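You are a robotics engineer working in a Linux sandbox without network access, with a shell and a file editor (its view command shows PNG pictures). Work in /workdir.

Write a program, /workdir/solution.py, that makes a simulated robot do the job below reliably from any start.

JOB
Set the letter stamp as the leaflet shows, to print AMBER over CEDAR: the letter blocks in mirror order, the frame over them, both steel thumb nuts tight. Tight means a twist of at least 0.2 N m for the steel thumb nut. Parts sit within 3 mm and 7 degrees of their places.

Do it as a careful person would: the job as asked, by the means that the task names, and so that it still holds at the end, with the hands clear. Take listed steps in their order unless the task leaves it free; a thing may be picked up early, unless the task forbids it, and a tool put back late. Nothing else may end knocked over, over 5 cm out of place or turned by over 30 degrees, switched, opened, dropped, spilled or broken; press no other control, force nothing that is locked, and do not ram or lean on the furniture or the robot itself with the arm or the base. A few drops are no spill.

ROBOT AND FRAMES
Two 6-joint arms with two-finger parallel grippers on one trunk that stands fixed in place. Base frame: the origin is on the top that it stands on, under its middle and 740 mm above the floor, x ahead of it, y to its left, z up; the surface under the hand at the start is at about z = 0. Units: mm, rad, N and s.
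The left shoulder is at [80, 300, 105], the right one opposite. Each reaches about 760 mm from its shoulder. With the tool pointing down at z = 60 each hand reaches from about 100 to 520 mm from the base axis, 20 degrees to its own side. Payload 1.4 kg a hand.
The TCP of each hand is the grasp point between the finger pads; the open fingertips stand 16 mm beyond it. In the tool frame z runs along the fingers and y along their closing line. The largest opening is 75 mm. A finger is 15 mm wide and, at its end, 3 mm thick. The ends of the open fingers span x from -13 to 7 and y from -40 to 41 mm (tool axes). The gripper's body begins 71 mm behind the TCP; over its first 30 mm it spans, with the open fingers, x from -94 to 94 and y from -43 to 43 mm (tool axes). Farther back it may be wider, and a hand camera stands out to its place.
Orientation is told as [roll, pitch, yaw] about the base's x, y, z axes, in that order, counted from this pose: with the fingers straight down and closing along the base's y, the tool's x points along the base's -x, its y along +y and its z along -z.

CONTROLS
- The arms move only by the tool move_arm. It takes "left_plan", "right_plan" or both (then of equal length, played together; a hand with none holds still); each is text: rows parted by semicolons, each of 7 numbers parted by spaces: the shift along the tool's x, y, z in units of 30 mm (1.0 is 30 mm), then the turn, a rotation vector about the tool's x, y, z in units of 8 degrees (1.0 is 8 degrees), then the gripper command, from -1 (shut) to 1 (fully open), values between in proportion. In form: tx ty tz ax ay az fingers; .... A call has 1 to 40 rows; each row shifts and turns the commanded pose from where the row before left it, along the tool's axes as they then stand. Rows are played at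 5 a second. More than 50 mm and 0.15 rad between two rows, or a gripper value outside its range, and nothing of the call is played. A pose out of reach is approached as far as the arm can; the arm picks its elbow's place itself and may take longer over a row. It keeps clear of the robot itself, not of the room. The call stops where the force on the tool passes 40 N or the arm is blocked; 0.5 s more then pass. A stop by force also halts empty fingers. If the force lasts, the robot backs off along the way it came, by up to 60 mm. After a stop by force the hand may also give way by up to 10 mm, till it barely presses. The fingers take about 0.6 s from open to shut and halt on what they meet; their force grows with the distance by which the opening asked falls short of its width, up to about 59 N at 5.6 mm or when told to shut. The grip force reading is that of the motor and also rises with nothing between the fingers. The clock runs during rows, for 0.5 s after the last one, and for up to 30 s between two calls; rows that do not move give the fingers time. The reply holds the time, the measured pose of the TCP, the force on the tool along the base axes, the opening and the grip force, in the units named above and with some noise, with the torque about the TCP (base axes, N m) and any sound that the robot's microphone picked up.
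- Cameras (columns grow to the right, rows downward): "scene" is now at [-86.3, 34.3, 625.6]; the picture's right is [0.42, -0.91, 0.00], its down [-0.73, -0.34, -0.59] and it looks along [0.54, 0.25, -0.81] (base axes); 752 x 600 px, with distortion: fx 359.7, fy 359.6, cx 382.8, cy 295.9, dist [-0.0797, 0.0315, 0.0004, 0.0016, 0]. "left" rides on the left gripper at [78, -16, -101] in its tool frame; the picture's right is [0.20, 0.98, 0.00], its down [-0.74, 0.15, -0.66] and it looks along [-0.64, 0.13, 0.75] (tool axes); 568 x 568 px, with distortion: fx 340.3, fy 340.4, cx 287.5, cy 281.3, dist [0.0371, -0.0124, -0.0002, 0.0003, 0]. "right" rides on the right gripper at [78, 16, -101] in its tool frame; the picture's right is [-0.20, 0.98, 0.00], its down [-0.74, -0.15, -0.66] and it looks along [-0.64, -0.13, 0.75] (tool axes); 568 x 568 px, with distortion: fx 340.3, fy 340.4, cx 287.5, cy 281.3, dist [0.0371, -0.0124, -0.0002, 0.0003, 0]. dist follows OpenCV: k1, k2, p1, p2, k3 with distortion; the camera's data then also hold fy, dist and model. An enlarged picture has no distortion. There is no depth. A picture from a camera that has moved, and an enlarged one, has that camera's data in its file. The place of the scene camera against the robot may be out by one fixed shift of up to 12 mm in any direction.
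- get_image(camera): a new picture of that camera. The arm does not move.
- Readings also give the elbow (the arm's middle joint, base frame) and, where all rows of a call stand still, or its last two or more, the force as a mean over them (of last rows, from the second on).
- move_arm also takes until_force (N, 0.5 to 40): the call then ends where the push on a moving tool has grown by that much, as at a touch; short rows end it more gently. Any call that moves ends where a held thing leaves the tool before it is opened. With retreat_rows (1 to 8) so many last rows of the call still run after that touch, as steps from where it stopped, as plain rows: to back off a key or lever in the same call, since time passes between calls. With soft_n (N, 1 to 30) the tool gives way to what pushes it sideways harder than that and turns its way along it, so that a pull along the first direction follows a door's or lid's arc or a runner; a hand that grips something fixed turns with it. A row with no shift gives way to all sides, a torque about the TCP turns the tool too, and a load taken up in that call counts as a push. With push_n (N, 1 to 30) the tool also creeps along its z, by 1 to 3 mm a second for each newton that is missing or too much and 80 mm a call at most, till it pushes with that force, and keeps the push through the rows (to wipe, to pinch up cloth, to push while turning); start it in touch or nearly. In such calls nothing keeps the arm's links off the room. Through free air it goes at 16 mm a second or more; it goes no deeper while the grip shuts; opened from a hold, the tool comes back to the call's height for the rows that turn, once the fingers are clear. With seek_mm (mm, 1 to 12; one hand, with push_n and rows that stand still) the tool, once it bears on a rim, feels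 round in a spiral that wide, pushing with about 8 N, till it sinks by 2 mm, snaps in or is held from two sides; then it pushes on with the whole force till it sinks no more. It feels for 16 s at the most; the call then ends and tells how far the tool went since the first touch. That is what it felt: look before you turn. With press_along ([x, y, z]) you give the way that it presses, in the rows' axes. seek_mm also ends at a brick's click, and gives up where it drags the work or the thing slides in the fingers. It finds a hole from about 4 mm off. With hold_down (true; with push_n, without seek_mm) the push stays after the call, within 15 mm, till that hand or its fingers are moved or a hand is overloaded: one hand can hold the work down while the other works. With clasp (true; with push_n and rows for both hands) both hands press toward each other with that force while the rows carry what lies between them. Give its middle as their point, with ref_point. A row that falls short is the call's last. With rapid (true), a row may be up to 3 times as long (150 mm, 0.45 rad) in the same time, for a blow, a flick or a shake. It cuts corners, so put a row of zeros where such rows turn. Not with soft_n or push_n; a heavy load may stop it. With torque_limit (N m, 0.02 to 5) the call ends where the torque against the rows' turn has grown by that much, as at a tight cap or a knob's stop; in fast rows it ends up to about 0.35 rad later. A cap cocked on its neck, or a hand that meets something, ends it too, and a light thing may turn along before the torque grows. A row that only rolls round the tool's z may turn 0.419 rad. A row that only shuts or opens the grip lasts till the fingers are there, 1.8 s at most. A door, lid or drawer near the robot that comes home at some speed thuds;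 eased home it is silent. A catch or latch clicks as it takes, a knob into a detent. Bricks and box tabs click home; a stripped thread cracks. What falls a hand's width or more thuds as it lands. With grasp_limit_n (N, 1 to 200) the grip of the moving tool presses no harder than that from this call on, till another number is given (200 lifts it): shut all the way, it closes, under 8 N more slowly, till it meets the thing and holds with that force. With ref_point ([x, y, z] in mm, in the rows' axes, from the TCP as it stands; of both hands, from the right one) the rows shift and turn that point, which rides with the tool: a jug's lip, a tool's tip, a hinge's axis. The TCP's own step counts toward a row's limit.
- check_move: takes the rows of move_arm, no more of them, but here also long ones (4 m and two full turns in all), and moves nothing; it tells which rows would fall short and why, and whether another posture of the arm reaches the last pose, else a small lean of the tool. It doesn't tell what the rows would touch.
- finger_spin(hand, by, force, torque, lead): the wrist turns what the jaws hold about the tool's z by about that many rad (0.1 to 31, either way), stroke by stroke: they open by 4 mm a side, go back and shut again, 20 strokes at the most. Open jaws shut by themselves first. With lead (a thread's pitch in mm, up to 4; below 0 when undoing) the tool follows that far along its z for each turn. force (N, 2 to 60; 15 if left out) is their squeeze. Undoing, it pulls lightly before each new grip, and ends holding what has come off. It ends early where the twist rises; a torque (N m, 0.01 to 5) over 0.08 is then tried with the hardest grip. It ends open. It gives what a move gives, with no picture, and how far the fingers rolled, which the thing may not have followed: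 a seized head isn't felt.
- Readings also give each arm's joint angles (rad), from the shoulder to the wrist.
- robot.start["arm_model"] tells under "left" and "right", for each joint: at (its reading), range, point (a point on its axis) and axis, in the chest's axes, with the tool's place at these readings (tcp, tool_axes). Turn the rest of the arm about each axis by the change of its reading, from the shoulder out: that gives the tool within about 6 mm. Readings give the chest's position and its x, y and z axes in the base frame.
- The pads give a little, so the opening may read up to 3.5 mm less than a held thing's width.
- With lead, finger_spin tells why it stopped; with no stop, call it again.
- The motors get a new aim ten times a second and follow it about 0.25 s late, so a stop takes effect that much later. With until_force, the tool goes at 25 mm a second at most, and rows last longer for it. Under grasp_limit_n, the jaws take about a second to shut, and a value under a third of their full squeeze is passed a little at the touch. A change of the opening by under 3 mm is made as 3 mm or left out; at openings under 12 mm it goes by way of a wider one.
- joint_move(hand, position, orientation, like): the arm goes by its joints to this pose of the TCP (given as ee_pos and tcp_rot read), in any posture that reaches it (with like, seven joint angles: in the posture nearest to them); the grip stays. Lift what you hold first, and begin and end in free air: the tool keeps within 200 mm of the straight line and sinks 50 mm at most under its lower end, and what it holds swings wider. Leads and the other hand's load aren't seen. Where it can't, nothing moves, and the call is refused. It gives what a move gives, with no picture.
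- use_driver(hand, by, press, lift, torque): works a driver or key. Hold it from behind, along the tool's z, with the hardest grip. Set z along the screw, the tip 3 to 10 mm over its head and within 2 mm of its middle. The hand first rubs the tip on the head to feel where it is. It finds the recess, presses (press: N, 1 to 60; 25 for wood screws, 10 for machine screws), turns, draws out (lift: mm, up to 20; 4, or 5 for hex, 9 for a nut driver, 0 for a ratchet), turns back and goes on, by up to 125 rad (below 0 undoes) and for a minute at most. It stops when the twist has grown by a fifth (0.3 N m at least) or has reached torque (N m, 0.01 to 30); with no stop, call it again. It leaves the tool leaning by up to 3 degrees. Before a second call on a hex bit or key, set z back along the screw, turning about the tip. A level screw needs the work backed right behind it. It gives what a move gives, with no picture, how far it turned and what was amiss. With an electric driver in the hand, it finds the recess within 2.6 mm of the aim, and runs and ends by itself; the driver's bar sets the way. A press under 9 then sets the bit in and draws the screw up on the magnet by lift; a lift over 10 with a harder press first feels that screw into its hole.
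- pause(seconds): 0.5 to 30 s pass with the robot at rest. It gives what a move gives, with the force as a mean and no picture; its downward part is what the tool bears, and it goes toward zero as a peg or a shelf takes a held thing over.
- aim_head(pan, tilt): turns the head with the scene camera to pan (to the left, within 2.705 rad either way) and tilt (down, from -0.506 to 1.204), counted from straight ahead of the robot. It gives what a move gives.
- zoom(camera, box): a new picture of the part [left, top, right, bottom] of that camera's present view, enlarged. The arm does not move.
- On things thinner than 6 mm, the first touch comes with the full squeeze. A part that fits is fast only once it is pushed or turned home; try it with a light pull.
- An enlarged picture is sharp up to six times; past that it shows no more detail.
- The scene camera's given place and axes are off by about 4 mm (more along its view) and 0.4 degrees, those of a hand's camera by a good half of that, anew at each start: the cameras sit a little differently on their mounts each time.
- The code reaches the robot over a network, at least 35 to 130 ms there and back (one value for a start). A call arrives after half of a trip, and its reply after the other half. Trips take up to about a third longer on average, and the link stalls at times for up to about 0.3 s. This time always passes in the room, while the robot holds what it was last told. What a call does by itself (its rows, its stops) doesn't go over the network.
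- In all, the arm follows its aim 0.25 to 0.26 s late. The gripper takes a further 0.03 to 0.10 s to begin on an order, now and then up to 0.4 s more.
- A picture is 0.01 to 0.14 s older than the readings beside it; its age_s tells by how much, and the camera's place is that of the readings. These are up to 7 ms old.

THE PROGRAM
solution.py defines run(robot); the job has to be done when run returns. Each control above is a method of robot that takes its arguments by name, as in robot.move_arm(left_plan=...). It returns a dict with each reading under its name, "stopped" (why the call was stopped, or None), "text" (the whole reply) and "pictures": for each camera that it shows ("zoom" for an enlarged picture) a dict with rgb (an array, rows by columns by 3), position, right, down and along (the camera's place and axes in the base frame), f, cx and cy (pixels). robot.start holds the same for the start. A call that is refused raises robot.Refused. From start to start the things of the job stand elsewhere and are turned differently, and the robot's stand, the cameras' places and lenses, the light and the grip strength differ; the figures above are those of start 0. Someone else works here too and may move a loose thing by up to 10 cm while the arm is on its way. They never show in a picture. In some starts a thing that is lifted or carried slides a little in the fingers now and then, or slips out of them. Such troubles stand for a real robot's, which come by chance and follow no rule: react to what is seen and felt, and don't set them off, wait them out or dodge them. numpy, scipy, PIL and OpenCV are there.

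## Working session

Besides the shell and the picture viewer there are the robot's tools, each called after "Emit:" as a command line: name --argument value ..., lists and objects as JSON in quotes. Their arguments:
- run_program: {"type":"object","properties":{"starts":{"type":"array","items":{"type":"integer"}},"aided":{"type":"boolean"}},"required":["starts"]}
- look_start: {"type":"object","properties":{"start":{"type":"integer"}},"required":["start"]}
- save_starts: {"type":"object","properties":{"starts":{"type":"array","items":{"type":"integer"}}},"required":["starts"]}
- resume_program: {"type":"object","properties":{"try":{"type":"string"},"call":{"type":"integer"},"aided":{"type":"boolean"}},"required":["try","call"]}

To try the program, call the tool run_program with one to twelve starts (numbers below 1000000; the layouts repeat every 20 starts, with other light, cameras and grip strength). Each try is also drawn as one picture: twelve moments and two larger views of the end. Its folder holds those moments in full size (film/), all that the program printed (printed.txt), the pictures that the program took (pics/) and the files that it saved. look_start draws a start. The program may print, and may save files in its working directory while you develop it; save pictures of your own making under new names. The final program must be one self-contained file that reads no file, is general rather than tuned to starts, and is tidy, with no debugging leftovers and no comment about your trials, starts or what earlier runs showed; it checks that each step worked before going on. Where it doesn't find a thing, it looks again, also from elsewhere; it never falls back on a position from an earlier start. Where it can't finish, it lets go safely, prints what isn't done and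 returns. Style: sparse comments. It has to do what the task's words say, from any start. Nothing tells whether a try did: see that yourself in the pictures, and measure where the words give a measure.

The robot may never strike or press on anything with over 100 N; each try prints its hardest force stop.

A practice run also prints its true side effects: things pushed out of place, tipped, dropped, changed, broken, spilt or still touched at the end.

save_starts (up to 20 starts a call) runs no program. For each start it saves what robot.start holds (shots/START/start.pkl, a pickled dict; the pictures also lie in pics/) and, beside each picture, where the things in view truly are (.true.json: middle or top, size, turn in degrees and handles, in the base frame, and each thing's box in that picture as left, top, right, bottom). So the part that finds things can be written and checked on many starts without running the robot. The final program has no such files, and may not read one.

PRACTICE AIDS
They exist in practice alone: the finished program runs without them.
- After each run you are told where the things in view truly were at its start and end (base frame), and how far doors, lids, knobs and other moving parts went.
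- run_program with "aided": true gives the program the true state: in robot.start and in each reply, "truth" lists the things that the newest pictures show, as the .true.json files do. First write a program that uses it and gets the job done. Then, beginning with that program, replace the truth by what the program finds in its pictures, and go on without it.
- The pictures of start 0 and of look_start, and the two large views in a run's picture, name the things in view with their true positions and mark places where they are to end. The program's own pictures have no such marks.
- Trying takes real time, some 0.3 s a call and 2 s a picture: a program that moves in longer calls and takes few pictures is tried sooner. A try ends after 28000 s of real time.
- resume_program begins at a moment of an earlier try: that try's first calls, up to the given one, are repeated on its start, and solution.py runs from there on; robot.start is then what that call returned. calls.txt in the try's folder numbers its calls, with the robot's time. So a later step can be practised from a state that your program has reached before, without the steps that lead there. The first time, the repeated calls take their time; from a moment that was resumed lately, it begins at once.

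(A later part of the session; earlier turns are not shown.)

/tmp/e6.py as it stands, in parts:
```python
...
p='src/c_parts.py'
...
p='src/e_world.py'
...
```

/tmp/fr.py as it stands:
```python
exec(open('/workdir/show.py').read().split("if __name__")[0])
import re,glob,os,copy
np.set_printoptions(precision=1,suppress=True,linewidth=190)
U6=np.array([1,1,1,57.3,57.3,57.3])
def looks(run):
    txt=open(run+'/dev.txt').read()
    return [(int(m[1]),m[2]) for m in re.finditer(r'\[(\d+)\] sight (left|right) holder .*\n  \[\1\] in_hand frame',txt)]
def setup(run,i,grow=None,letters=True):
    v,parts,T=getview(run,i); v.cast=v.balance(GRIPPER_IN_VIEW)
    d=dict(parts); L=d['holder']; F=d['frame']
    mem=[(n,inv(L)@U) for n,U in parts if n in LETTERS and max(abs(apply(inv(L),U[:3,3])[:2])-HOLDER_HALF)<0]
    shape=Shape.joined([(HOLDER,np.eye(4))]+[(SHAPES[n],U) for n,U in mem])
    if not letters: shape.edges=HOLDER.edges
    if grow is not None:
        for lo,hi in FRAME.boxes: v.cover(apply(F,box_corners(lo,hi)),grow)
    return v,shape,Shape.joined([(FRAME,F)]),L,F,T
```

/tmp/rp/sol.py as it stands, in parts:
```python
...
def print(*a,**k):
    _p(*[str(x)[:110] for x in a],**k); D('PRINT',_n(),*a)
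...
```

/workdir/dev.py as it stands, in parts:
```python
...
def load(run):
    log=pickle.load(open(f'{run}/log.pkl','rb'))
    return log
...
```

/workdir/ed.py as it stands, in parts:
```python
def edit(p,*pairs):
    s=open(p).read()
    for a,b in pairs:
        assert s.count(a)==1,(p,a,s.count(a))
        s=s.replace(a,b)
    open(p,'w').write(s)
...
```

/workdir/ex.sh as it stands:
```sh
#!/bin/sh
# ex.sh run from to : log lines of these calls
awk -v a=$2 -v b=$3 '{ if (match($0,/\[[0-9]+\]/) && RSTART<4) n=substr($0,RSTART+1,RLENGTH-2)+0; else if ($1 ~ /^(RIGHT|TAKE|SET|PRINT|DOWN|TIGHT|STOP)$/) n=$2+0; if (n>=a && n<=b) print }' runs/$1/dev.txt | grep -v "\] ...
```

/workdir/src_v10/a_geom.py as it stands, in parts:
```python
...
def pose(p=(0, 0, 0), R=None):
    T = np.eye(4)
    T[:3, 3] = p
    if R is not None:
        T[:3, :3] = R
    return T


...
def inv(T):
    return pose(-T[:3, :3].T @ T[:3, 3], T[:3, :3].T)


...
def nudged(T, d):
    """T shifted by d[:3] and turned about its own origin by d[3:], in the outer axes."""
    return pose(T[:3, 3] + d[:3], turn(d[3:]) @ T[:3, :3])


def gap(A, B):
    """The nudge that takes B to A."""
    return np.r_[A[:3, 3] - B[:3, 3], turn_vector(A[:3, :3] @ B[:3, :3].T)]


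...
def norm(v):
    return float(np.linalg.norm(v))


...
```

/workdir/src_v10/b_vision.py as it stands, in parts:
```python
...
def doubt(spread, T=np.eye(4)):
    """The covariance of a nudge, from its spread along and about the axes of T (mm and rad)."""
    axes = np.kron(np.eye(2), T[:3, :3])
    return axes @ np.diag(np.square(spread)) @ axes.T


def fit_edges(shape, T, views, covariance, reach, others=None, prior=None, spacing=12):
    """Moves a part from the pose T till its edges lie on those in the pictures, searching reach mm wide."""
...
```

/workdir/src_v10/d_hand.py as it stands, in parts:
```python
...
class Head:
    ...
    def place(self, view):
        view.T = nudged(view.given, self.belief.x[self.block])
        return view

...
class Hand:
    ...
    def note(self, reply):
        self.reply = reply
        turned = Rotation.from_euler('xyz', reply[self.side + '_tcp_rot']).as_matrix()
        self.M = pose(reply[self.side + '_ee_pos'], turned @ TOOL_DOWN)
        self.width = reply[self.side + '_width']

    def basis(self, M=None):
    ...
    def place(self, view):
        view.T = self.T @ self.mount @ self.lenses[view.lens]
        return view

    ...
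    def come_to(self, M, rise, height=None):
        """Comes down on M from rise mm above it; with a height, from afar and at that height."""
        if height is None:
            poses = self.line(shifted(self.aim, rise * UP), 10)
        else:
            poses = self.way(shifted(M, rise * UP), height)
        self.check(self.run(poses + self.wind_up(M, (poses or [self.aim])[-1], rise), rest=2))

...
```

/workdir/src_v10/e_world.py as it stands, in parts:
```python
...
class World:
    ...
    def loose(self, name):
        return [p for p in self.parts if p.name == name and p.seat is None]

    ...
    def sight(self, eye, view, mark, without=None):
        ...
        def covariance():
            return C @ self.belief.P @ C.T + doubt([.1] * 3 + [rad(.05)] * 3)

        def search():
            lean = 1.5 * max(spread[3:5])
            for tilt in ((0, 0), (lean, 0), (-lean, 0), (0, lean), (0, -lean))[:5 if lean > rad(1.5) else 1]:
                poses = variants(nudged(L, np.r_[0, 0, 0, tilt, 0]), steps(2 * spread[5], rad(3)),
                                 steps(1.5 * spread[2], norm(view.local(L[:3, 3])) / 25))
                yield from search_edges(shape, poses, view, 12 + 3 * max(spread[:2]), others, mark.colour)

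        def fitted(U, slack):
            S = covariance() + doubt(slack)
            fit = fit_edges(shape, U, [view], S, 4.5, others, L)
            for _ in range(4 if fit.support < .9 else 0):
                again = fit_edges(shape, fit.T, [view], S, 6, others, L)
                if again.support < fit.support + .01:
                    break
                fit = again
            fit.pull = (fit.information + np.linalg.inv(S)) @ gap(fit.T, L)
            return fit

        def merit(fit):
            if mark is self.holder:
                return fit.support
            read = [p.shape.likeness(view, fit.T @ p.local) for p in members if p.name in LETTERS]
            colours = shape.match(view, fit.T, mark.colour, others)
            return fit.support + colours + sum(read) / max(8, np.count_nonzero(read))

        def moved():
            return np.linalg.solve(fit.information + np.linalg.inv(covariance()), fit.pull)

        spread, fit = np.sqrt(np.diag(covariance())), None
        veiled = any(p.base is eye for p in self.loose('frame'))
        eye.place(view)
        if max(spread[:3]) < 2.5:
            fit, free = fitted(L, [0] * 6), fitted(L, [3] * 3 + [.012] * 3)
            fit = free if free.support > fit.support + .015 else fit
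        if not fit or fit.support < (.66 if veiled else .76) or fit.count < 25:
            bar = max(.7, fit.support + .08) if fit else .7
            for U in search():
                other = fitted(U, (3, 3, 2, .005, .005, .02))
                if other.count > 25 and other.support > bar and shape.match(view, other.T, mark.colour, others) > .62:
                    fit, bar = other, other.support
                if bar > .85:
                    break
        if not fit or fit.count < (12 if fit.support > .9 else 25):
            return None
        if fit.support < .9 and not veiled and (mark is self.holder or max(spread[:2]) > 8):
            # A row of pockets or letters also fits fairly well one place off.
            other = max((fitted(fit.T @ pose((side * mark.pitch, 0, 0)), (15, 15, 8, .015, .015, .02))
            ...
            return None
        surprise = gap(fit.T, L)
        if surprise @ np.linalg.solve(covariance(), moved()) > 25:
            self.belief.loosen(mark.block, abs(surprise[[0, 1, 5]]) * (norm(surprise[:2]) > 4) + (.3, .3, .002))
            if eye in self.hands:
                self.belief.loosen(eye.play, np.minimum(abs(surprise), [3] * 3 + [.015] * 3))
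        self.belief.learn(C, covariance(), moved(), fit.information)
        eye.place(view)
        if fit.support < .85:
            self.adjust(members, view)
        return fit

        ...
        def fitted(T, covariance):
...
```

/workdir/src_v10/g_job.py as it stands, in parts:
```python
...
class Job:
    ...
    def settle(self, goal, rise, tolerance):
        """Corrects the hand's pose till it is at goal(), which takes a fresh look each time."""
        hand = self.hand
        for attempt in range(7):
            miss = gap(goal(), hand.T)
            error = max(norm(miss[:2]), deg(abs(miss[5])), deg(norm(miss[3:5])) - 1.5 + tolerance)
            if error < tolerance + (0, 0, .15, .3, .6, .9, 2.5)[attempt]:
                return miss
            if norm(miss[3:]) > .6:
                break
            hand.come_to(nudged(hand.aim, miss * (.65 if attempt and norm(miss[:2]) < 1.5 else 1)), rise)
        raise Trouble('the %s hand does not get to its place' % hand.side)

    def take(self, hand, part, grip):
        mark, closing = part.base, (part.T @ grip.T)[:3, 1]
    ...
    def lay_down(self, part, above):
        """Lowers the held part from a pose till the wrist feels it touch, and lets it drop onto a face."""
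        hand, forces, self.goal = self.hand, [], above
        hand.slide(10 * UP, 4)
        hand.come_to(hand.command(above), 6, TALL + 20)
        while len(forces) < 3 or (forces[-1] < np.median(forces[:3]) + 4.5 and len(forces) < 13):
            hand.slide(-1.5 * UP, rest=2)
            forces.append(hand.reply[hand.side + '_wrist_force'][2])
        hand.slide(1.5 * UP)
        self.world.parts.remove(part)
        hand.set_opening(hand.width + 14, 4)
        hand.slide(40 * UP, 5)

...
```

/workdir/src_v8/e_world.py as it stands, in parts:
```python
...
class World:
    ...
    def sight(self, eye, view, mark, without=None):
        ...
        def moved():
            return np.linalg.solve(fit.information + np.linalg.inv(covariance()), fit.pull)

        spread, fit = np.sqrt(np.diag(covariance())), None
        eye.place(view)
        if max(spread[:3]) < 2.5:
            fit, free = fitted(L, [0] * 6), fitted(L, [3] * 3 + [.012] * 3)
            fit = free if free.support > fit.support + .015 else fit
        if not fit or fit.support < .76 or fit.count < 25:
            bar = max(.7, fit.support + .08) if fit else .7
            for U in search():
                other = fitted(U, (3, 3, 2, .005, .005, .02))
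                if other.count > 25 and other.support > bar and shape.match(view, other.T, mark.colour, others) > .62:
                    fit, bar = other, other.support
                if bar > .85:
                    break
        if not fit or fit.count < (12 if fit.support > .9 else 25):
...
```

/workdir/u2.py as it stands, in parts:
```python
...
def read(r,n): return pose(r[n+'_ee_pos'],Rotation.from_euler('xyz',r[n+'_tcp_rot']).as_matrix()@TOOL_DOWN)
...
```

```bash
cd /workdir && cat show.py multi.py; sed -n '/^def fit_edges/,/^def /p' src/b_vision.py
```

```text
"""show.py run out scale half  idx... : overlays round the fingertips"""
import sys
exec(''.join(open(f).read() for f in sorted(__import__('glob').glob('src/*.py'))))
from dev import *
def shape_of(n):
    n=n.lstrip('*'); return dict(SHAPES,holder=HOLDER,tray=TRAY)[n]
def getview(run,i):
    F=[f for f in pickle.load(open(run+'/fits.pkl','rb')) if f[0]==i]
    v=View(pic(run,i),(.045,.08))
    if not F: return v,[],None
    f=F[-1]; v.T=f[1]
    if f[3] is not None:
        for h in finger_hulls(f[3]): v.cover(apply(f[5],h),.55*v.f[0]/140)
    return v,f[4],f[5]
def show(run,i,scale,half,over=True,gain=1.3):
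    v,parts,T=getview(run,i); v.rgb=pic(run,i)['rgb'].astype(np.float32)*gain
    items=[(shape_of(n),U,Shape.joined([(shape_of(m),W) for m,W in parts if W is not U and m!=n[1:] and not m.startswith("*")])) for n,U in parts if "*"+n not in dict(parts)]
    im=draw(v,items if over else [],scale)
    if half and T is not None:
        u,w=v.project(apply(T,(0,0,20))); u,w=int(u*scale),int(w*scale); h=int(half*scale)
        im=im[max(0,w-h):w+h,max(0,u-h):u+h]
    return im
if __name__=='__main__':
    run=sys.argv[1]; scale=float(sys.argv[2]); half=int(sys.argv[3]); I=sys.argv[4:]
    sheet([show('runs/'+run,abs(int(i)),scale,half,int(i)>0) for i in I],'/tmp/a.png',3 if len(I)!=4 else 2,I)
"""multi.py scale half cols run:idx ... (negative idx: no overlay)"""
from show import *
scale=float(sys.argv[1]); half=int(sys.argv[2]); cols=int(sys.argv[3]); ims=[]; run=None
for a in sys.argv[4:]:
    if ':' in a: run,a=a.split(':')
    ims.append(show('runs/'+run,abs(int(a)),scale,half,int(a)>0))
sheet(ims,'/tmp/a.png',cols,[a[-6:] for a in sys.argv[4:]])
def fit_edges(shape, T, views, covariance, reach, others=None, prior=None, spacing=12):
    """Moves a part from the pose T till its edges lie on those in the pictures, searching reach mm wide."""
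    prior = T if prior is None else prior
    stiffness = np.linalg.inv(covariance)
    support, count, H = 0., 0, np.zeros((6, 6))
    for width in (reach, reach * .55, reach * .3, reach * .15, 0):
        rows, places, weights, widths = [], [], [], []
        for view in views:
            P, half = shape.marks(view, T, others, spacing)
            if len(P) < 3:
                continue
            W = apply(T, P)
            pixels = max(3., min(60., width * view.f[0] / np.median(view.local(W)[:, 2])))
            offsets, strength, slope = edge_profiles(view, W, half @ T[:3, :3].T, math.ceil(pixels) + 1)
            place, weight = edge_peaks(offsets, strength)
            rows.append(np.c_[slope, np.cross(W - T[:3, 3], slope)])
            places.append(place)
            weights.append(weight)
            widths.append(np.full(len(P), pixels))
        if not rows:
            return Fit(T, 0., 0, H)
        J, place, weight, widths = (np.concatenate(a) for a in (rows, places, weights, widths))
        start, d = gap(T, prior), np.zeros(6)
        for scale in (.55, .5, .45, .4, .35, .3, .3, .3):
            sigma = widths * scale
            miss = place - (J @ d)[:, None]
            vote = weight * np.exp(-.5 * (miss / sigma[:, None]) ** 2)
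            total = vote.sum(1)
            trust = total / (total + .15) / sigma ** 2 / 4
            H = (J * trust[:, None]).T @ J
            pull = J.T @ (trust * (vote * miss).sum(1) / (total + 1e-9))
            d += np.linalg.solve(H + stiffness, pull - stiffness @ (start + d))
        T = nudged(T, d)
        support, count = float(np.minimum(vote.max(1) * 2, 1).mean()), len(J)
    return Fit(T, support, count, H)


def edge_maps(view, slack):
```

```bash
cd /workdir && ./py multi.py 1.6 230 3 051_start68:277 280 286 051_start63:348 353 357
```

```text
(no output)
```

View /tmp/a.png

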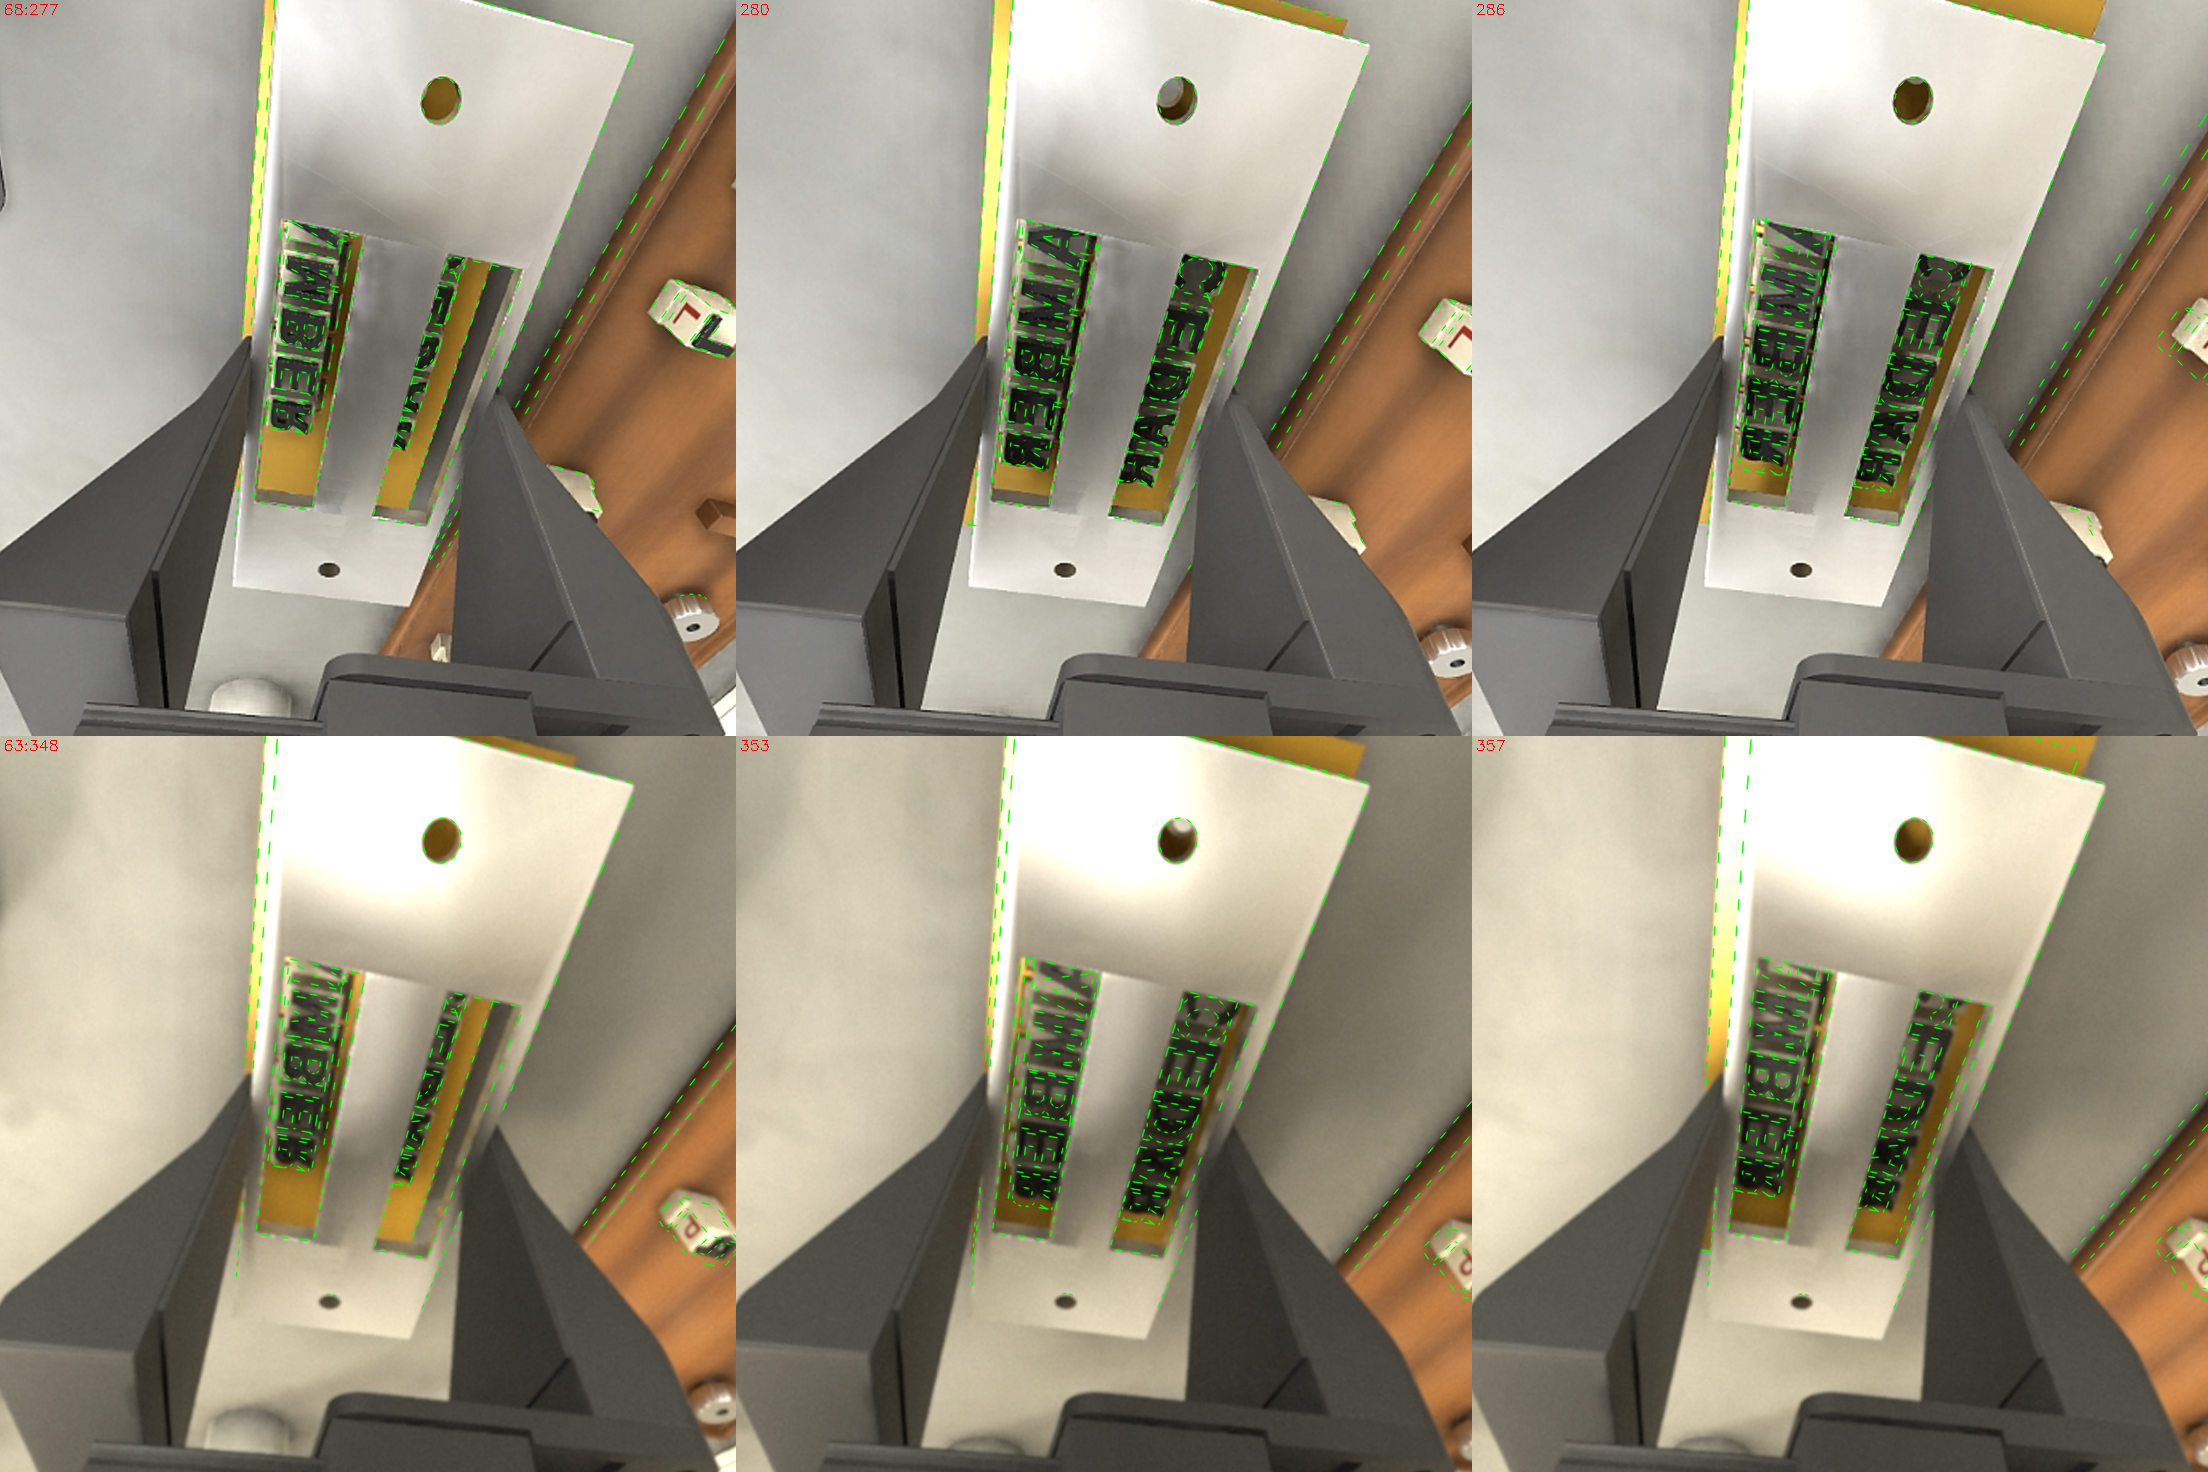

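```bash
cd /workdir && cat > /tmp/fr2.py <<'E'
exec(open('/tmp/fr.py').read())
import time
def dense(shape,v,L,others,reach=1.5,spacing=6,grid=(-2,0,2)):
    S=doubt((2,2,2,.008,.008,.008)); fits=[]
    for x,y in itertools.product(grid,grid):
        f=fit_edges(shape,L@pose((x,y,0)),[v],S,reach,others,L,spacing)
        fits.append(f)
    fits.sort(key=lambda f:-f.support)
    f=fits[0]
    for _ in range(3):
        f=fit_edges(shape,f.T,[v],S,reach,others,L,spacing)
    return f,fits
for run in sys.argv[1:]:
    run='runs/'+run; L0=None
    for i,side in looks(run)[:9]:
        v,shape,others,L,F,T=setup(run,i)
        if L0 is None: L0=L; err=gap(v.T,v.given)
        Vk=nudged(v.given,err)
        pred=v.T@inv(Vk)@L0
        t=time.time(); f,fits=dense(shape,v,pred,others)
        # frame relative to holder: believed then / by the new fit / by kinematics
        print(run[-2:],i,'then',gap(inv(L)@F,np.eye(4))[:3],'new',(inv(f.T)@F)[:3,3],'kin',(inv(pred)@F)[:3,3],'rot',gap(inv(pred)@f.T,np.eye(4))[3:]*57.3,'%.2f %d'%(f.support,f.count),[round(g.support,2) for g in fits[:4]],'%.1f'%(time.time()-t))
E
./py /tmp/fr2.py 051_start68 051_start63 051_start62 051_start64 051_start69
```

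```text
68 278 then [ 0.9 -2.8 66. ] new [ 1.  -2.7 66.1] kin [ 0.9 -2.8 66. ] rot [ 0.1 -0.1  0.1] 0.93 228 [0.94, 0.93, 0.93, 0.88] 0.6
68 280 then [-0.5 -1.2 46. ] new [-0.5 -0.6 46.1] kin [-0.9 -0.8 45.9] rot [ 0.3 -0.   0.2] 0.89 199 [0.89, 0.86, 0.82, 0.81] 0.6
68 282 then [ 2.8  1.1 45.9] new [ 0.3  1.1 45.5] kin [-0.3  0.5 44.8] rot [ 0.3 -0.1  0.6] 0.92 219 [0.92, 0.91, 0.85, 0.85] 0.6
68 284 then [ 2.  -0.5 46.3] new [-3.  -0.7 43.6] kin [-3.3 -0.9 43.2] rot [0.4 0.  0.3] 0.89 194 [0.9, 0.89, 0.86, 0.86] 0.6
68 286 then [ 1.3  0.1 45.5] new [-4.9 -0.3 42.9] kin [-5.   0.  42.4] rot [ 0.3 -0.1  0.2] 0.92 189 [0.92, 0.92, 0.86, 0.86] 0.6
68 288 then [ 0.9 -0.1 45.8] new [-5.9 -0.3 42.8] kin [-6.  -0.  42.2] rot [ 0.3 -0.1  0.3] 0.91 188 [0.91, 0.91, 0.85, 0.84] 0.6
68 290 then [ 0.7 -0.4 43.9] new [-3.6  0.4 35.9] kin [-3.9  1.5 36.6] rot [ 0.2 -0.4  0.6] 0.83 223 [0.83, 0.83, 0.78, 0.73] 0.7
68 292 then [-3.3  0.6 44.9] new [-8.   0.7 38.4] kin [-7.1  0.4 41.9] rot [ 0.1 -0.2  0.3] 0.85 241 [0.85, 0.84, 0.84, 0.84] 0.6
68 294 then [ 1.8  0.  43.6] new [-3.7 -0.3 42.1] kin [-3.7 -0.5 41.9] rot [0.2 0.  0.3] 0.86 204 [0.87, 0.85, 0.83, 0.82] 0.6
63 349 then [ 2.  -2.3 64.2] new [-0.1 -2.  64.1] kin [ 2.  -2.3 64.2] rot [ 0.2 -0.1  0. ] 0.84 227 [0.85, 0.84, 0.84, 0.79] 0.6
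63 351 then [ 0.4 -0.6 46.8] new [-2.3 -0.4 46.3] kin [-0.7 -0.2 46.1] rot [ 0.4 -0.2  0.1] 0.84 196 [0.84, 0.83, 0.77, 0.76] 0.6
63 353 then [ 2.8  1.3 46. ] new [-2.5  1.4 44.4] kin [-0.7  1.1 43.8] rot [ 0.3 -0.2  0.4] 0.86 207 [0.87, 0.87, 0.86, 0.77] 0.7
63 355 then [ 2.7  1.9 48.7] new [-4.6 -0.2 41.8] kin [-3.1 -0.2 41.5] rot [0.3 0.  0.2] 0.84 197 [0.85, 0.84, 0.77, 0.77] 0.7
63 357 then [-1.2 -3.2 46. ] new [-7.2 -2.6 41.8] kin [-6.1 -2.7 40.8] rot [ 0.2 -0.1  0.1] 0.84 168 [0.84, 0.84, 0.77, 0.76] 0.7
63 359 then [-0.9  0.7 44.1] new [-6.3  0.8 41.7] kin [-4.8  0.7 40.7] rot [ 0.7 -0.2  0.2] 0.83 188 [0.83, 0.83, 0.73, 0.73] 0.7
63 361 then [ 2.9  0.8 42.3] new [-3.4  0.9 37.3] kin [-2.5  0.7 36.5] rot [-0.  -0.2  0. ] 0.76 214 [0.76, 0.76, 0.72, 0.65] 0.8
63 363 then [-2.8  1.8 46.4] new [-8.9  0.9 41.8] kin [-7.2  0.7 40.7] rot [ 0.7 -0.2  0.1] 0.87 196 [0.87, 0.78, 0.77, 0.75] 0.8
63 365 then [ 1.8 -1.8 49.7] new [-6.5 -0.8 41.9] kin [-4.7 -1.2 40.5] rot [ 0.6 -0.4  0.1] 0.86 186 [0.86, 0.73, 0.71, 0.71] 0.7
62 395 then [-5.   6.2 57.4] new [-3.4  4.8 55.7] kin [-5.   6.2 57.4] rot [-0.2  0.   0.1] 0.88 139 [0.89, 0.88, 0.85, 0.85] 0.6
62 397 then [-1.6 -2.3 45.1] new [ 0.8 -2.4 44.9] kin [-1.4 -1.6 46.5] rot [ 0.1 -0.2  0.1] 0.94 167 [0.94, 0.94, 0.93, 0.93] 0.6
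62 399 then [-0.8  1.9 48. ] new [ 2.3  0.5 45.1] kin [ 0.8  1.7 46.5] rot [ 0.1 -0.   0.1] 0.85 190 [0.85, 0.85, 0.81, 0.81] 0.6
62 401 then [ 1.2 -1.6 43.9] new [ 3.5 -1.6 44.1] kin [ 1.6 -0.5 45.3] rot [-0.1 -0.1  0. ] 0.92 169 [0.92, 0.92, 0.92, 0.92] 0.6
62 403 then [ 0.3  0.4 43. ] new [ 2.7  0.6 43.1] kin [ 0.6  1.4 44.6] rot [ 0.1 -0.  -0. ] 0.86 196 [0.86, 0.86, 0.86, 0.85] 0.6
62 405 then [-1.1  2.7 45.5] new [ 2.5  0.5 41.9] kin [ 0.8  2.3 41.6] rot [0.2 0.  0.1] 0.79 177 [0.82, 0.78, 0.78, 0.71] 0.7
62 407 then [-4.2  1.4 52.6] new [ 3.  -1.5 45.6] kin [ 1.5  0.2 47.1] rot [ 0.2 -0.1  0.1] 0.92 159 [0.92, 0.92, 0.92, 0.89] 0.8
62 409 then [ 4.7 -4.9 41.8] new [ 6.9 -4.9 42. ] kin [ 5.4 -3.3 42.9] rot [ 0.1 -0.1  0.1] 0.94 174 [0.94, 0.93, 0.93, 0.91] 0.8
62 411 then [-1.8  2.8 42.9] new [ 1.5  2.8 44.2] kin [ 0.3  2.8 43.3] rot [-0.4 -0.6  0.2] 0.84 145 [0.84, 0.79, 0.77, 0.76] 0.6
64 355 then [ 1.6 -1.1 65.3] new [ 3.2 -0.8 65.3] kin [ 1.6 -1.1 65.3] rot [ 0.1 -0.5  0.3] 0.92 138 [0.93, 0.92, 0.92, 0.9] 0.6
64 357 then [-1.3  1.5 46.8] new [ 0.2  1.6 47.5] kin [-0.2  0.7 46.1] rot [ 0.  -0.1 -0.1] 0.83 147 [0.86, 0.83, 0.82, 0.82] 0.6
64 359 then [ 0.1 -1.2 44. ] new [ 2.6 -1.4 43.1] kin [ 0.9 -1.3 43.7] rot [ 0.1 -0.3  0.2] 0.88 187 [0.88, 0.88, 0.88, 0.84] 0.6
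64 361 then [-0.  -0.7 44.6] new [ 2.3 -0.8 43.9] kin [ 0.9 -0.5 44.5] rot [ 0.1 -0.1 -0. ] 0.87 161 [0.88, 0.88, 0.86, 0.86] 0.6
64 363 then [-1.4 -0.7 41.8] new [ 0.7 -0.8 42. ] kin [ 0.4  1.4 39.1] rot [0.1 0.2 0.1] 0.87 155 [0.86, 0.8, 0.79, 0.74] 0.6
64 365 then [ 2.7 -0.1 44.3] new [ 4.6 -0.1 43.9] kin [ 2.8 -0.2 44.3] rot [ 0.1 -0.2  0.1] 0.93 145 [0.93, 0.86, 0.86, 0.78] 0.8
64 367 then [-1.5  1.  45.5] new [-2.2  1.4 46.9] kin [-1.   1.  44.7] rot [0.  0.2 0.1] 0.79 144 [0.82, 0.79, 0.79, 0.78] 0.8
64 369 then [ 0.5 -0.5 45.1] new [ 1.4 -0.5 44.4] kin [ 0.9 -0.6 44.4] rot [ 0.3 -0.   0. ] 0.89 154 [0.91, 0.9, 0.89, 0.89] 0.7
64 371 then [-1.8 -0.7 41.8] new [ 1.1 -0.5 42.2] kin [-0.1  0.8 39.2] rot [ 0.4  0.1 -0. ] 0.87 153 [0.87, 0.79, 0.78, 0.75] 0.6
69 280 then [-0.6  3.  62.5] new [-0.6  2.9 62.5] kin [-0.6  3.  62.5] rot [-0.2 -0.   0.1] 0.97 180 [0.97, 0.97, 0.97, 0.89] 0.7
69 282 then [ 0.4 -0.1 45.9] new [ 0.3 -0.  45.6] kin [ 0.3  0.4 45.8] rot [ 0.1  0.1 -0. ] 0.87 201 [0.87, 0.87, 0.79, 0.79] 0.8
69 284 then [ 0.5 -0.4 31. ] new [ 0.5 -0.4 30.9] kin [ 0.1 -0.1 31.2] rot [ 0.3  0.1 -0. ] 0.93 263 [0.93, 0.93, 0.93, 0.83] 0.8
```

```bash
cd /workdir && cat x10.py; cat build.sh; cat replay.py; cat ed.py
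```

```text
class _Enough(BaseException): pass
_cs=World.check_seats
def _cs2(self,view):
    if PRESEAT and self.oriented and not self.lettered:
        self.parts=[p for p in self.parts if p.seat is None]+[Part(SEATS[s][0], self.holder.T@SEATS[s][1], self.holder, s) for s in range(10)]; self.lettered=True
    _cs(self,view)
World.check_seats=_cs2
_sv=World.survey
def _sv2(self,*a):
    _sv(self,*a); self.upset=True
World.survey=_sv2
_lv=Job.leave; _left=[0]
def _lv2(self,*a):
    _lv(self,*a); _left[0]+=1
    if _left[0]>=ENOUGH: raise _Enough
Job.leave=_lv2
_run3=run
def run(robot):
    try: _run3(robot)
    except _Enough: _p('enough')
PRESEAT,ENOUGH=False,1
#!/bin/sh
cd /workdir; cat src/*.py > solution.py
if [ "$1" != final ]; then cat devlog.py "$@" >> solution.py; fi
python -c "import ast;ast.parse(open('solution.py').read())"
"""replay.py RUN [extra.py]: runs the present sources on the logged replies of a run"""
import sys,glob,os
import dev
class Fake:
    class Refused(Exception): pass
    def __init__(s,run):
        s.run=run; s.log=dev.load(run); s.i=0; s.start=dict(s.log[0][2])
    def __getattr__(s,n):
        def f(**k):
            s.i+=1
            if s.i>=len(s.log) or s.log[s.i][0]!=n: raise SystemExit('replay ends at %d: %s'%(s.i,n))
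            r=dict(s.log[s.i][2])
            if r.get('pictures'): r['pictures']={list(r['pictures'])[0]:dev.pic(s.run,s.i)}
            return r
        return f
if __name__=='__main__':
    run=os.path.abspath('runs/'+sys.argv[1])
    src=''.join(open(f).read() for f in sorted(glob.glob('src/*.py'))+['devlog.py']+sys.argv[2:])
    os.makedirs('/tmp/rp',exist_ok=True); os.chdir('/tmp/rp'); open('sol.py','w').write(src)
    g={'__name__':'sol'}; exec(compile(src,'sol.py','exec'),g); g['run'](Fake(run))
def edit(p,*pairs):
    s=open(p).read()
    for a,b in pairs:
        assert s.count(a)==1,(p,a,s.count(a))
        s=s.replace(a,b)
    open(p,'w').write(s)
def between(p,a,b):
    s=open(p).read(); i=s.index(a); return s[i:s.index(b,i)]
```

```bash
cd /workdir && cat > /tmp/e1.py <<'E'
from ed import edit
edit('src/e_world.py',
("""        def fitted(U, slack):
            S = covariance() + doubt(slack)
            fit = fit_edges(shape, U, [view], S, 4.5, others, L)
            for _ in range(4 if fit.support < .9 else 0):
                again = fit_edges(shape, fit.T, [view], S, 6, others, L)
""","""        def fitted(U, slack, reach=4.5, spacing=12):
            S = covariance() + doubt(slack)
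            fit = fit_edges(shape, U, [view], S, reach, others, L, spacing)
            for _ in range(4 if fit.support < .9 else 0):
                again = fit_edges(shape, fit.T, [view], S, reach * 4 / 3, others, L, spacing)
"""),
("""        def merit(fit):
""","""        def peered(U):
            \"\"\"Little but the letters shows through a held frame, and their fine lines need a narrow search.\"\"\"
            slack = [1.5] * 3 + [.005] * 3
            fits = (fit_edges(shape, U @ pose((x, y, 0)), [view], covariance() + doubt(slack), 1.5, others, L, 6)
                    for x in steps(4, 2) for y in steps(4, 2))
            return fitted(max(fits, key=lambda fit: fit.support).T, slack, 1.5, 6)

        def merit(fit):
"""),
("""        veiled = any(p.base is eye for p in self.loose('frame'))
        eye.place(view)
        if max(spread[:3]) < 2.5:
            fit, free""","""        veiled = mark is self.holder and any(p.base is eye for p in self.loose('frame'))
        eye.place(view)
        if veiled and max(spread[:3]) < 3:
            fit = peered(L)
        elif max(spread[:3]) < 2.5:
            fit, free"""),
("fit.support < (.66 if veiled else .76) or","fit.support < .76 or"),
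("""                other = fitted(U, (3, 3, 2, .005, .005, .02))
""","""                other = peered(U) if veiled else fitted(U, (3, 3, 2, .005, .005, .02))
"""),
("""        if fit.support < .85:
            self.adjust""","""        if fit.support < .85 and not veiled:
            self.adjust"""))
edit('src/g_job.py',
("""            hand.come_to(nudged(hand.aim, miss * (.65 if attempt and norm(miss[:2]) < 1.5 else 1)), rise)
""","""            hand.come_to(nudged(hand.aim, miss * (.65 if attempt and norm(miss[:2]) < 1.5 else 1)), rise)
            if hand.push > 22:
                break
"""),
("forces.append(hand.reply[hand.side + '_wrist_force'][2])","forces.append(hand.push)"))
edit('src/d_hand.py',
("""        self.width = reply[self.side + '_width']
""","""        self.width, self.push = reply[self.side + '_width'], reply[self.side + '_wrist_force'][2]
"""))
E
PYTHONPATH=. ./py /tmp/e1.py
cat > /tmp/fz.py <<'E'
import sys,glob,pickle,numpy as np
# wrist force z after come_to-like calls (>=9 rows, last rows still), over runs
from collections import Counter
c=Counter(); big=[]
for d in sorted(glob.glob('runs/04[7-9]*')+glob.glob('runs/05*')):
    log=pickle.load(open(d+'/log.pkl','rb'))
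    for i,(n,k,r) in enumerate(log):
        if n=='move_arm' and 'torque_limit' not in k:
            side='left' if 'left_plan' in k else 'right'
            rows=k[side+'_plan'].split(';')
            if len(rows)>=11 and i+1<len(log) and log[i+1][0] in('get_image','zoom'):
                f=r[side+'_wrist_force'][2]; c[int(f//3*3)]+=1
                if f>12: big.append((d[-2:],i,round(f)))
print(sorted(c.items())); print(big)
E
./py /tmp/fz.py
```

```text
[(-6, 2), (-3, 1030), (0, 2675), (3, 13), (6, 4), (9, 5), (12, 5), (15, 2), (18, 3), (21, 2), (24, 2), (27, 1), (30, 2), (33, 3), (36, 1)]
[('51', 306, 18), ('52', 175, 15), ('52', 177, 16), ('52', 179, 14), ('62', 416, 14), ('62', 418, 21), ('63', 358, 14), ('63', 364, 12), ('63', 366, 20), ('63', 368, 28), ('63', 370, 31), ('63', 372, 33), ('64', 376, 19), ('64', 378, 26), ('64', 380, 34), ('64', 382, 38), ('64', 421, 14), ('68', 289, 35), ('68', 299, 35), ('68', 311, 23), ('68', 313, 24)]
```

```bash
cd /workdir && sed -i 's/hand.push > 22/hand.push > 20/' src/g_job.py && sed 's/; self.upset=True//' x10.py > x22.py && ./build.sh x22.py && for r in 047_start51 040_start44 051_start71; do grep -B3 -m1 "^TAKE.*frame" runs/$r/dev.txt | cut -c1-80; done; grep -B14 -m1 "^TAKE.*frame" runs/051_start68/dev.txt | cut -c1-80
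```

```text
  [272] gather REBMARADECfLPKTnn {}
  survey R(253.5,114.4,12.0,-78) E(256.7,99.1,12.0,-78) B(260.0,83.8,12.0,-78) M
  [274] sight right tray (array([ 1.73, -4.97, -1.99, -0.68, -0.35, -0.29]), 0.8
TAKE 274 frame right lean 8
  [312] gather REBMARADECfPLKTnn {}
  survey R(166.6,-51.6,12.0,126) E(157.4,-39.0,12.0,126) B(148.2,-26.3,12.0,126)
  [314] sight right tray (array([-1.9 , -1.4 ,  1.44,  0.06, -0.41, -0.3 ]), 0.8
TAKE 314 frame right lean 12
  [286] gather REBMARADECfLKPTnn {}
  survey R(246.7,117.4,12.0,-77) E(250.2,102.1,12.0,-77) B(253.7,86.9,12.0,-77) 
  [288] sight right tray (array([ 0.37, -3.72, -1.68, -0.77, -0.37, -0.15]), 0.8
TAKE 288 frame right lean 12
  [263] seat 0 R True [ 0.18  0.12  0.62  0.13 -0.1   0.11] 0.98 113 0.93
  [263] seat 1 E True [ 0.17  0.01  0.53  0.09 -0.16  0.64] 0.99 101 0.95
  [263] seat 2 B True [ 0.05  0.02  0.26  0.13  0.02 -0.01] 0.99 90 0.89
  [263] seat 3 M True [ 0.05 -0.17 -0.15  0.19 -0.06  0.26] 0.99 96 0.89
  [263] seat 4 A True [ 0.16 -0.18  0.04  0.22  0.06  0.06] 1.0 76 0.92
  [263] seat 5 R True [-0.07 -0.01 -0.14  0.18 -0.18 -0.08] 0.98 88 0.93
  [263] seat 6 A True [-0.05  0.21  0.35  0.03 -0.04 -0.63] 0.99 77 0.94
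  [263] seat 7 D True [ 0.08 -0.05  0.24  0.2   0.01 -0.43] 1.0 84 0.87
  [263] seat 8 E True [-0.19  0.25  0.15  0.04 -0.24 -0.55] 1.0 91 0.88
  [263] seat 9 C True [-0.08  0.19  0.36 -0.06 -0.2   0.03] 0.99 79 0.89
  [264] gather REBMARADECfLPK {'nut': 2}
  [265] gather REBMARADECfLPKTnn {}
  survey R(181.1,174.2,12.0,92) E(180.5,189.8,12.0,92) B(179.9,205.4,12.0,92) M(
  [267] sight left tray (array([-0.58,  0.08, -0.02, -0.11, -0.28,  0.05]), 0.94
TAKE 267 frame left lean 4
```

Emit:
resume_program --try "051_start68" --call 266 --aided true

```text
start 68: the program ran to its end; ended at 594 s after 30 calls; force stops 0; side effects: none; picture: runs/052_start68/film.png
truly, at the start (base frame, mm): brass letter holder middle [207.0, 205.0, 21.0], turned 92.0 degrees; letter a middle [363.0, 269.0, 19.0], turned -93.0 degrees; letter a middle [360.0, 227.0, 19.0], turned -93.0 degrees; letter b middle [358.0, 186.0, 19.0], turned -93.0 degrees; letter c middle [356.0, 144.0, 19.0], turned -93.0 degrees; letter d middle [353.0, 102.0, 19.0], turned -93.0 degrees; letter e middle [351.0, 60.0, 19.0], turned -93.0 degrees; letter e middle [348.0, 18.0, 19.0], turned -93.0 degrees; letter m middle [314.0, 188.0, 19.0], turned -93.0 degrees; letter r middle [309.0, 104.0, 19.0], turned -93.0 degrees; letter r middle [307.0, 62.0, 19.0], turned -93.0 degrees; locking frame middle [417.0, 200.0, 21.0], turned -93.0 degrees; steel thumb nut middle [410.0, 82.0, 14.0], turned 87.0 degrees; steel thumb nut middle [407.0, 24.0, 14.0], turned 87.0 degrees; letter k middle [319.0, 272.0, 19.0], turned -93.0 degrees; letter l middle [317.0, 230.0, 19.0], turned -93.0 degrees
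truly, at the end (base frame, mm): brass letter holder middle [207.0, 205.0, 21.0], turned 92.0 degrees; letter a middle [225.0, 191.0, 25.0], turned 92.0 degrees; letter a middle [189.0, 236.0, 25.0], turned 92.0 degrees; letter b middle [190.0, 205.0, 25.0], turned 92.0 degrees; letter c middle [223.0, 237.0, 25.0], turned 93.0 degrees; letter d middle [225.0, 206.0, 25.0], turned 92.0 degrees; letter e middle [191.0, 189.0, 25.0], turned 93.0 degrees; letter e middle [224.0, 222.0, 25.0], turned 92.0 degrees; letter m middle [190.0, 220.0, 25.0], turned 92.0 degrees; letter r middle [192.0, 174.0, 25.0], turned 92.0 degrees; letter r middle [226.0, 174.0, 25.0], turned 92.0 degrees; locking frame middle [208.0, 205.0, 28.0], turned -88.0 degrees; steel thumb nut middle [410.0, 82.0, 14.0], turned 87.0 degrees; steel thumb nut middle [407.0, 24.0, 14.0], turned 87.0 degrees; letter l middle [317.0, 230.0, 19.0], turned -93.0 degrees; letter p middle [312.0, 146.0, 19.0], turned -93.0 degrees
calls 31 pics 15
enough
```

```bash
cd /workdir && ./ex.sh 052_start68 10 40 125 | grep -v gather
```

```text
 survey R(180.1,173.1,12.0,92) E(179.5,188.8,12.0,92) B(178.9,204.4,12.0,92) M(178.4,220.0,12.0,92) A(177.8,235.6,12.0,92) R(
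 [13] sight left tray [14.82, -5.6 , 0.9 , -0.96, -2.83, 0.41]), 0.93, 263) 0.4
TAKE 13 frame left lean 4
 [15] sight left tray [1.41, 0.1 , 0.14, 0.19, -0.28, -0.04]), 0.98, 78) 0.1
 [15] find frame [-0.9 -0.44 -0.16 -0. 0. 0.18] 0.1
 [15] settled [0.58 -0.4 -0.85 0.42 -0.1 0.08]
 [17] grip 58.2 True
 [18] sight left tray [-0.14, -0.36, 0.26, 0.1 , -0.02, -0.04]), 1.0, 52) 0.1
 [18] in_hand frame standing [-0.33 -0.02 0.64 0.08 -0.18 0.01] 0.95 246
 [21] sight left holder [0.33, 1.37, -0.88, 0.34, 0.33, 0.17]), 0.94, 191) 1.9
 [22] sight left holder [-0.02, -0.07, -0.13, 0.02, 0.15, 0.05]), 0.93, 192) 1.6
 [22] in_hand frame [-0.08 0.1 0.84 0.03 -0.19 -0.01] 0.96 245
 [24] sight left holder [-0.49, 0.23, -0.1 , 0.06, 0.43, 0.22]), 0.89, 198) 2.0
 [24] in_hand frame [-0.11 0.16 1.1 0.01 -0.24 0.02] 0.95 247
 [24] settled [-0.12 0.36 -0.65 0.04 0.27 0.3 ]
 try 25 [0.1, 0.3, -0.3]
 [26] sight left holder [-0.29, 0.01, 0.32, -0.03, 0.23, -0.16]), 0.93, 244) 1.7
 [26] in_hand frame [-0.1 0.2 1.22 -0.01 -0.36 0.01] 0.92 247
 [30] sight left holder [-0.18, 0.55, 0.35, 0.03, 0.07, -0.06]), 0.94, 189) 0.1
 [30] seat 10 frame True [0.65 -0.63 3.74 -0.4 0.18 0. ] 0.96 265 
SET 30 frame
```

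Emit:
resume_program --try "051_start63" --call 336 --aided true

```text
start 63: the program ran to its end; ended at 759 s after 36 calls; force stops 0; side effects: none; picture: runs/053_start63/film.png
truly, at the start (base frame, mm): brass letter holder middle [164.0, 40.0, 21.0], turned 113.0 degrees; letter a middle [332.0, 184.0, 19.0], turned -74.0 degrees; letter a middle [343.0, 144.0, 19.0], turned -74.0 degrees; letter b middle [355.0, 104.0, 19.0], turned -74.0 degrees; letter c middle [367.0, 63.0, 19.0], turned -74.0 degrees; letter d middle [378.0, 23.0, 19.0], turned -74.0 degrees; letter e middle [390.0, -17.0, 19.0], turned -74.0 degrees; letter e middle [402.0, -58.0, 19.0], turned -74.0 degrees; letter m middle [313.0, 91.0, 19.0], turned -74.0 degrees; letter r middle [336.0, 11.0, 19.0], turned -74.0 degrees; letter r middle [348.0, -30.0, 19.0], turned -74.0 degrees; locking frame middle [406.0, 137.0, 21.0], turned -74.0 degrees; steel thumb nut middle [439.0, 24.0, 14.0], turned 106.0 degrees; steel thumb nut middle [455.0, -32.0, 14.0], turned 106.0 degrees; mould pipe middle [433.0, -225.0, 50.0], turned -90.0 degrees; mould pipe middle [343.0, -225.0, 50.0], turned -90.0 degrees
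truly, at the end (base frame, mm): brass letter holder middle [164.0, 40.0, 21.0], turned 113.0 degrees; letter a middle [186.0, 32.0, 25.0], turned 112.0 degrees; letter a middle [137.0, 62.0, 25.0], turned 113.0 degrees; letter b middle [149.0, 33.0, 25.0], turned 113.0 degrees; letter c middle [168.0, 75.0, 25.0], turned 113.0 degrees; letter d middle [180.0, 47.0, 25.0], turned 112.0 degrees; letter e middle [155.0, 19.0, 25.0], turned 112.0 degrees; letter e middle [174.0, 60.0, 25.0], turned 113.0 degrees; letter m middle [143.0, 47.0, 25.0], turned 112.0 degrees; letter r middle [161.0, 4.0, 25.0], turned 113.0 degrees; letter r middle [192.0, 17.0, 25.0], turned 113.0 degrees; locking frame middle [164.0, 39.0, 24.0], turned -67.0 degrees; steel thumb nut middle [439.0, 24.0, 14.0], turned 106.0 degrees; steel thumb nut middle [455.0, -32.0, 14.0], turned 106.0 degrees; end cup middle [243.0, -310.0, 11.0], turned -90.0 degrees; letter p middle [324.0, 51.0, 19.0], turned -74.0 degrees
calls 37 pics 18
enough
```

Emit:
resume_program --try "051_start64" --call 344 --aided true

```text
start 64: the program ran to its end; ended at 1294 s after 111 calls; force stops 0; side effects: none; picture: runs/054_start64/film.png
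truly, at the start (base frame, mm): brass letter holder middle [156.0, -15.0, 21.0], turned 126.0 degrees; letter a middle [358.0, 88.0, 19.0], turned -82.0 degrees; letter a middle [364.0, 46.0, 19.0], turned -82.0 degrees; letter b middle [370.0, 4.0, 19.0], turned -82.0 degrees; letter c middle [375.0, -37.0, 19.0], turned -82.0 degrees; letter d middle [381.0, -79.0, 19.0], turned -82.0 degrees; letter e middle [387.0, -120.0, 19.0], turned -82.0 degrees; letter e middle [392.0, -162.0, 19.0], turned -82.0 degrees; letter m middle [326.0, -1.0, 19.0], turned -82.0 degrees; letter r middle [337.0, -85.0, 19.0], turned -82.0 degrees; letter r middle [343.0, -126.0, 19.0], turned -82.0 degrees; locking frame middle [425.0, 30.0, 21.0], turned -82.0 degrees; steel thumb nut middle [441.0, -87.0, 14.0], turned 98.0 degrees; steel thumb nut middle [448.0, -144.0, 14.0], turned 98.0 degrees; mould pipe middle [433.0, -325.0, 50.0], turned -90.0 degrees; mould pipe middle [343.0, -325.0, 50.0], turned -90.0 degrees
truly, at the end (base frame, mm): brass letter holder middle [156.0, -15.0, 21.0], turned 126.0 degrees; letter a middle [179.0, -18.0, 25.0], turned 125.0 degrees; letter a middle [124.0, 0.0, 25.0], turned 126.0 degrees; letter b middle [142.0, -25.0, 25.0], turned 126.0 degrees; letter c middle [151.0, 20.0, 25.0], turned 126.0 degrees; letter d middle [169.0, -5.0, 25.0], turned 126.0 degrees; letter e middle [151.0, -38.0, 25.0], turned 124.0 degrees; letter e middle [160.0, 7.0, 25.0], turned 126.0 degrees; letter m middle [133.0, -13.0, 25.0], turned 126.0 degrees; letter r middle [187.0, -31.0, 25.0], turned 126.0 degrees; letter r middle [160.0, -50.0, 25.0], turned 126.0 degrees; locking frame middle [156.0, -16.0, 28.0], turned -54.0 degrees; steel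 thumb nut middle [441.0, -87.0, 14.0], turned 98.0 degrees; steel thumb nut middle [448.0, -144.0, 14.0], turned 98.0 degrees; cross divider middle [262.0, 290.0, 29.0], turned -90.0 degrees; cross divider middle [228.0, 290.0, 29.0], turned -90.0 degrees
Looking again: the letter R is not where it was
calls 112 pics 62
enough
```

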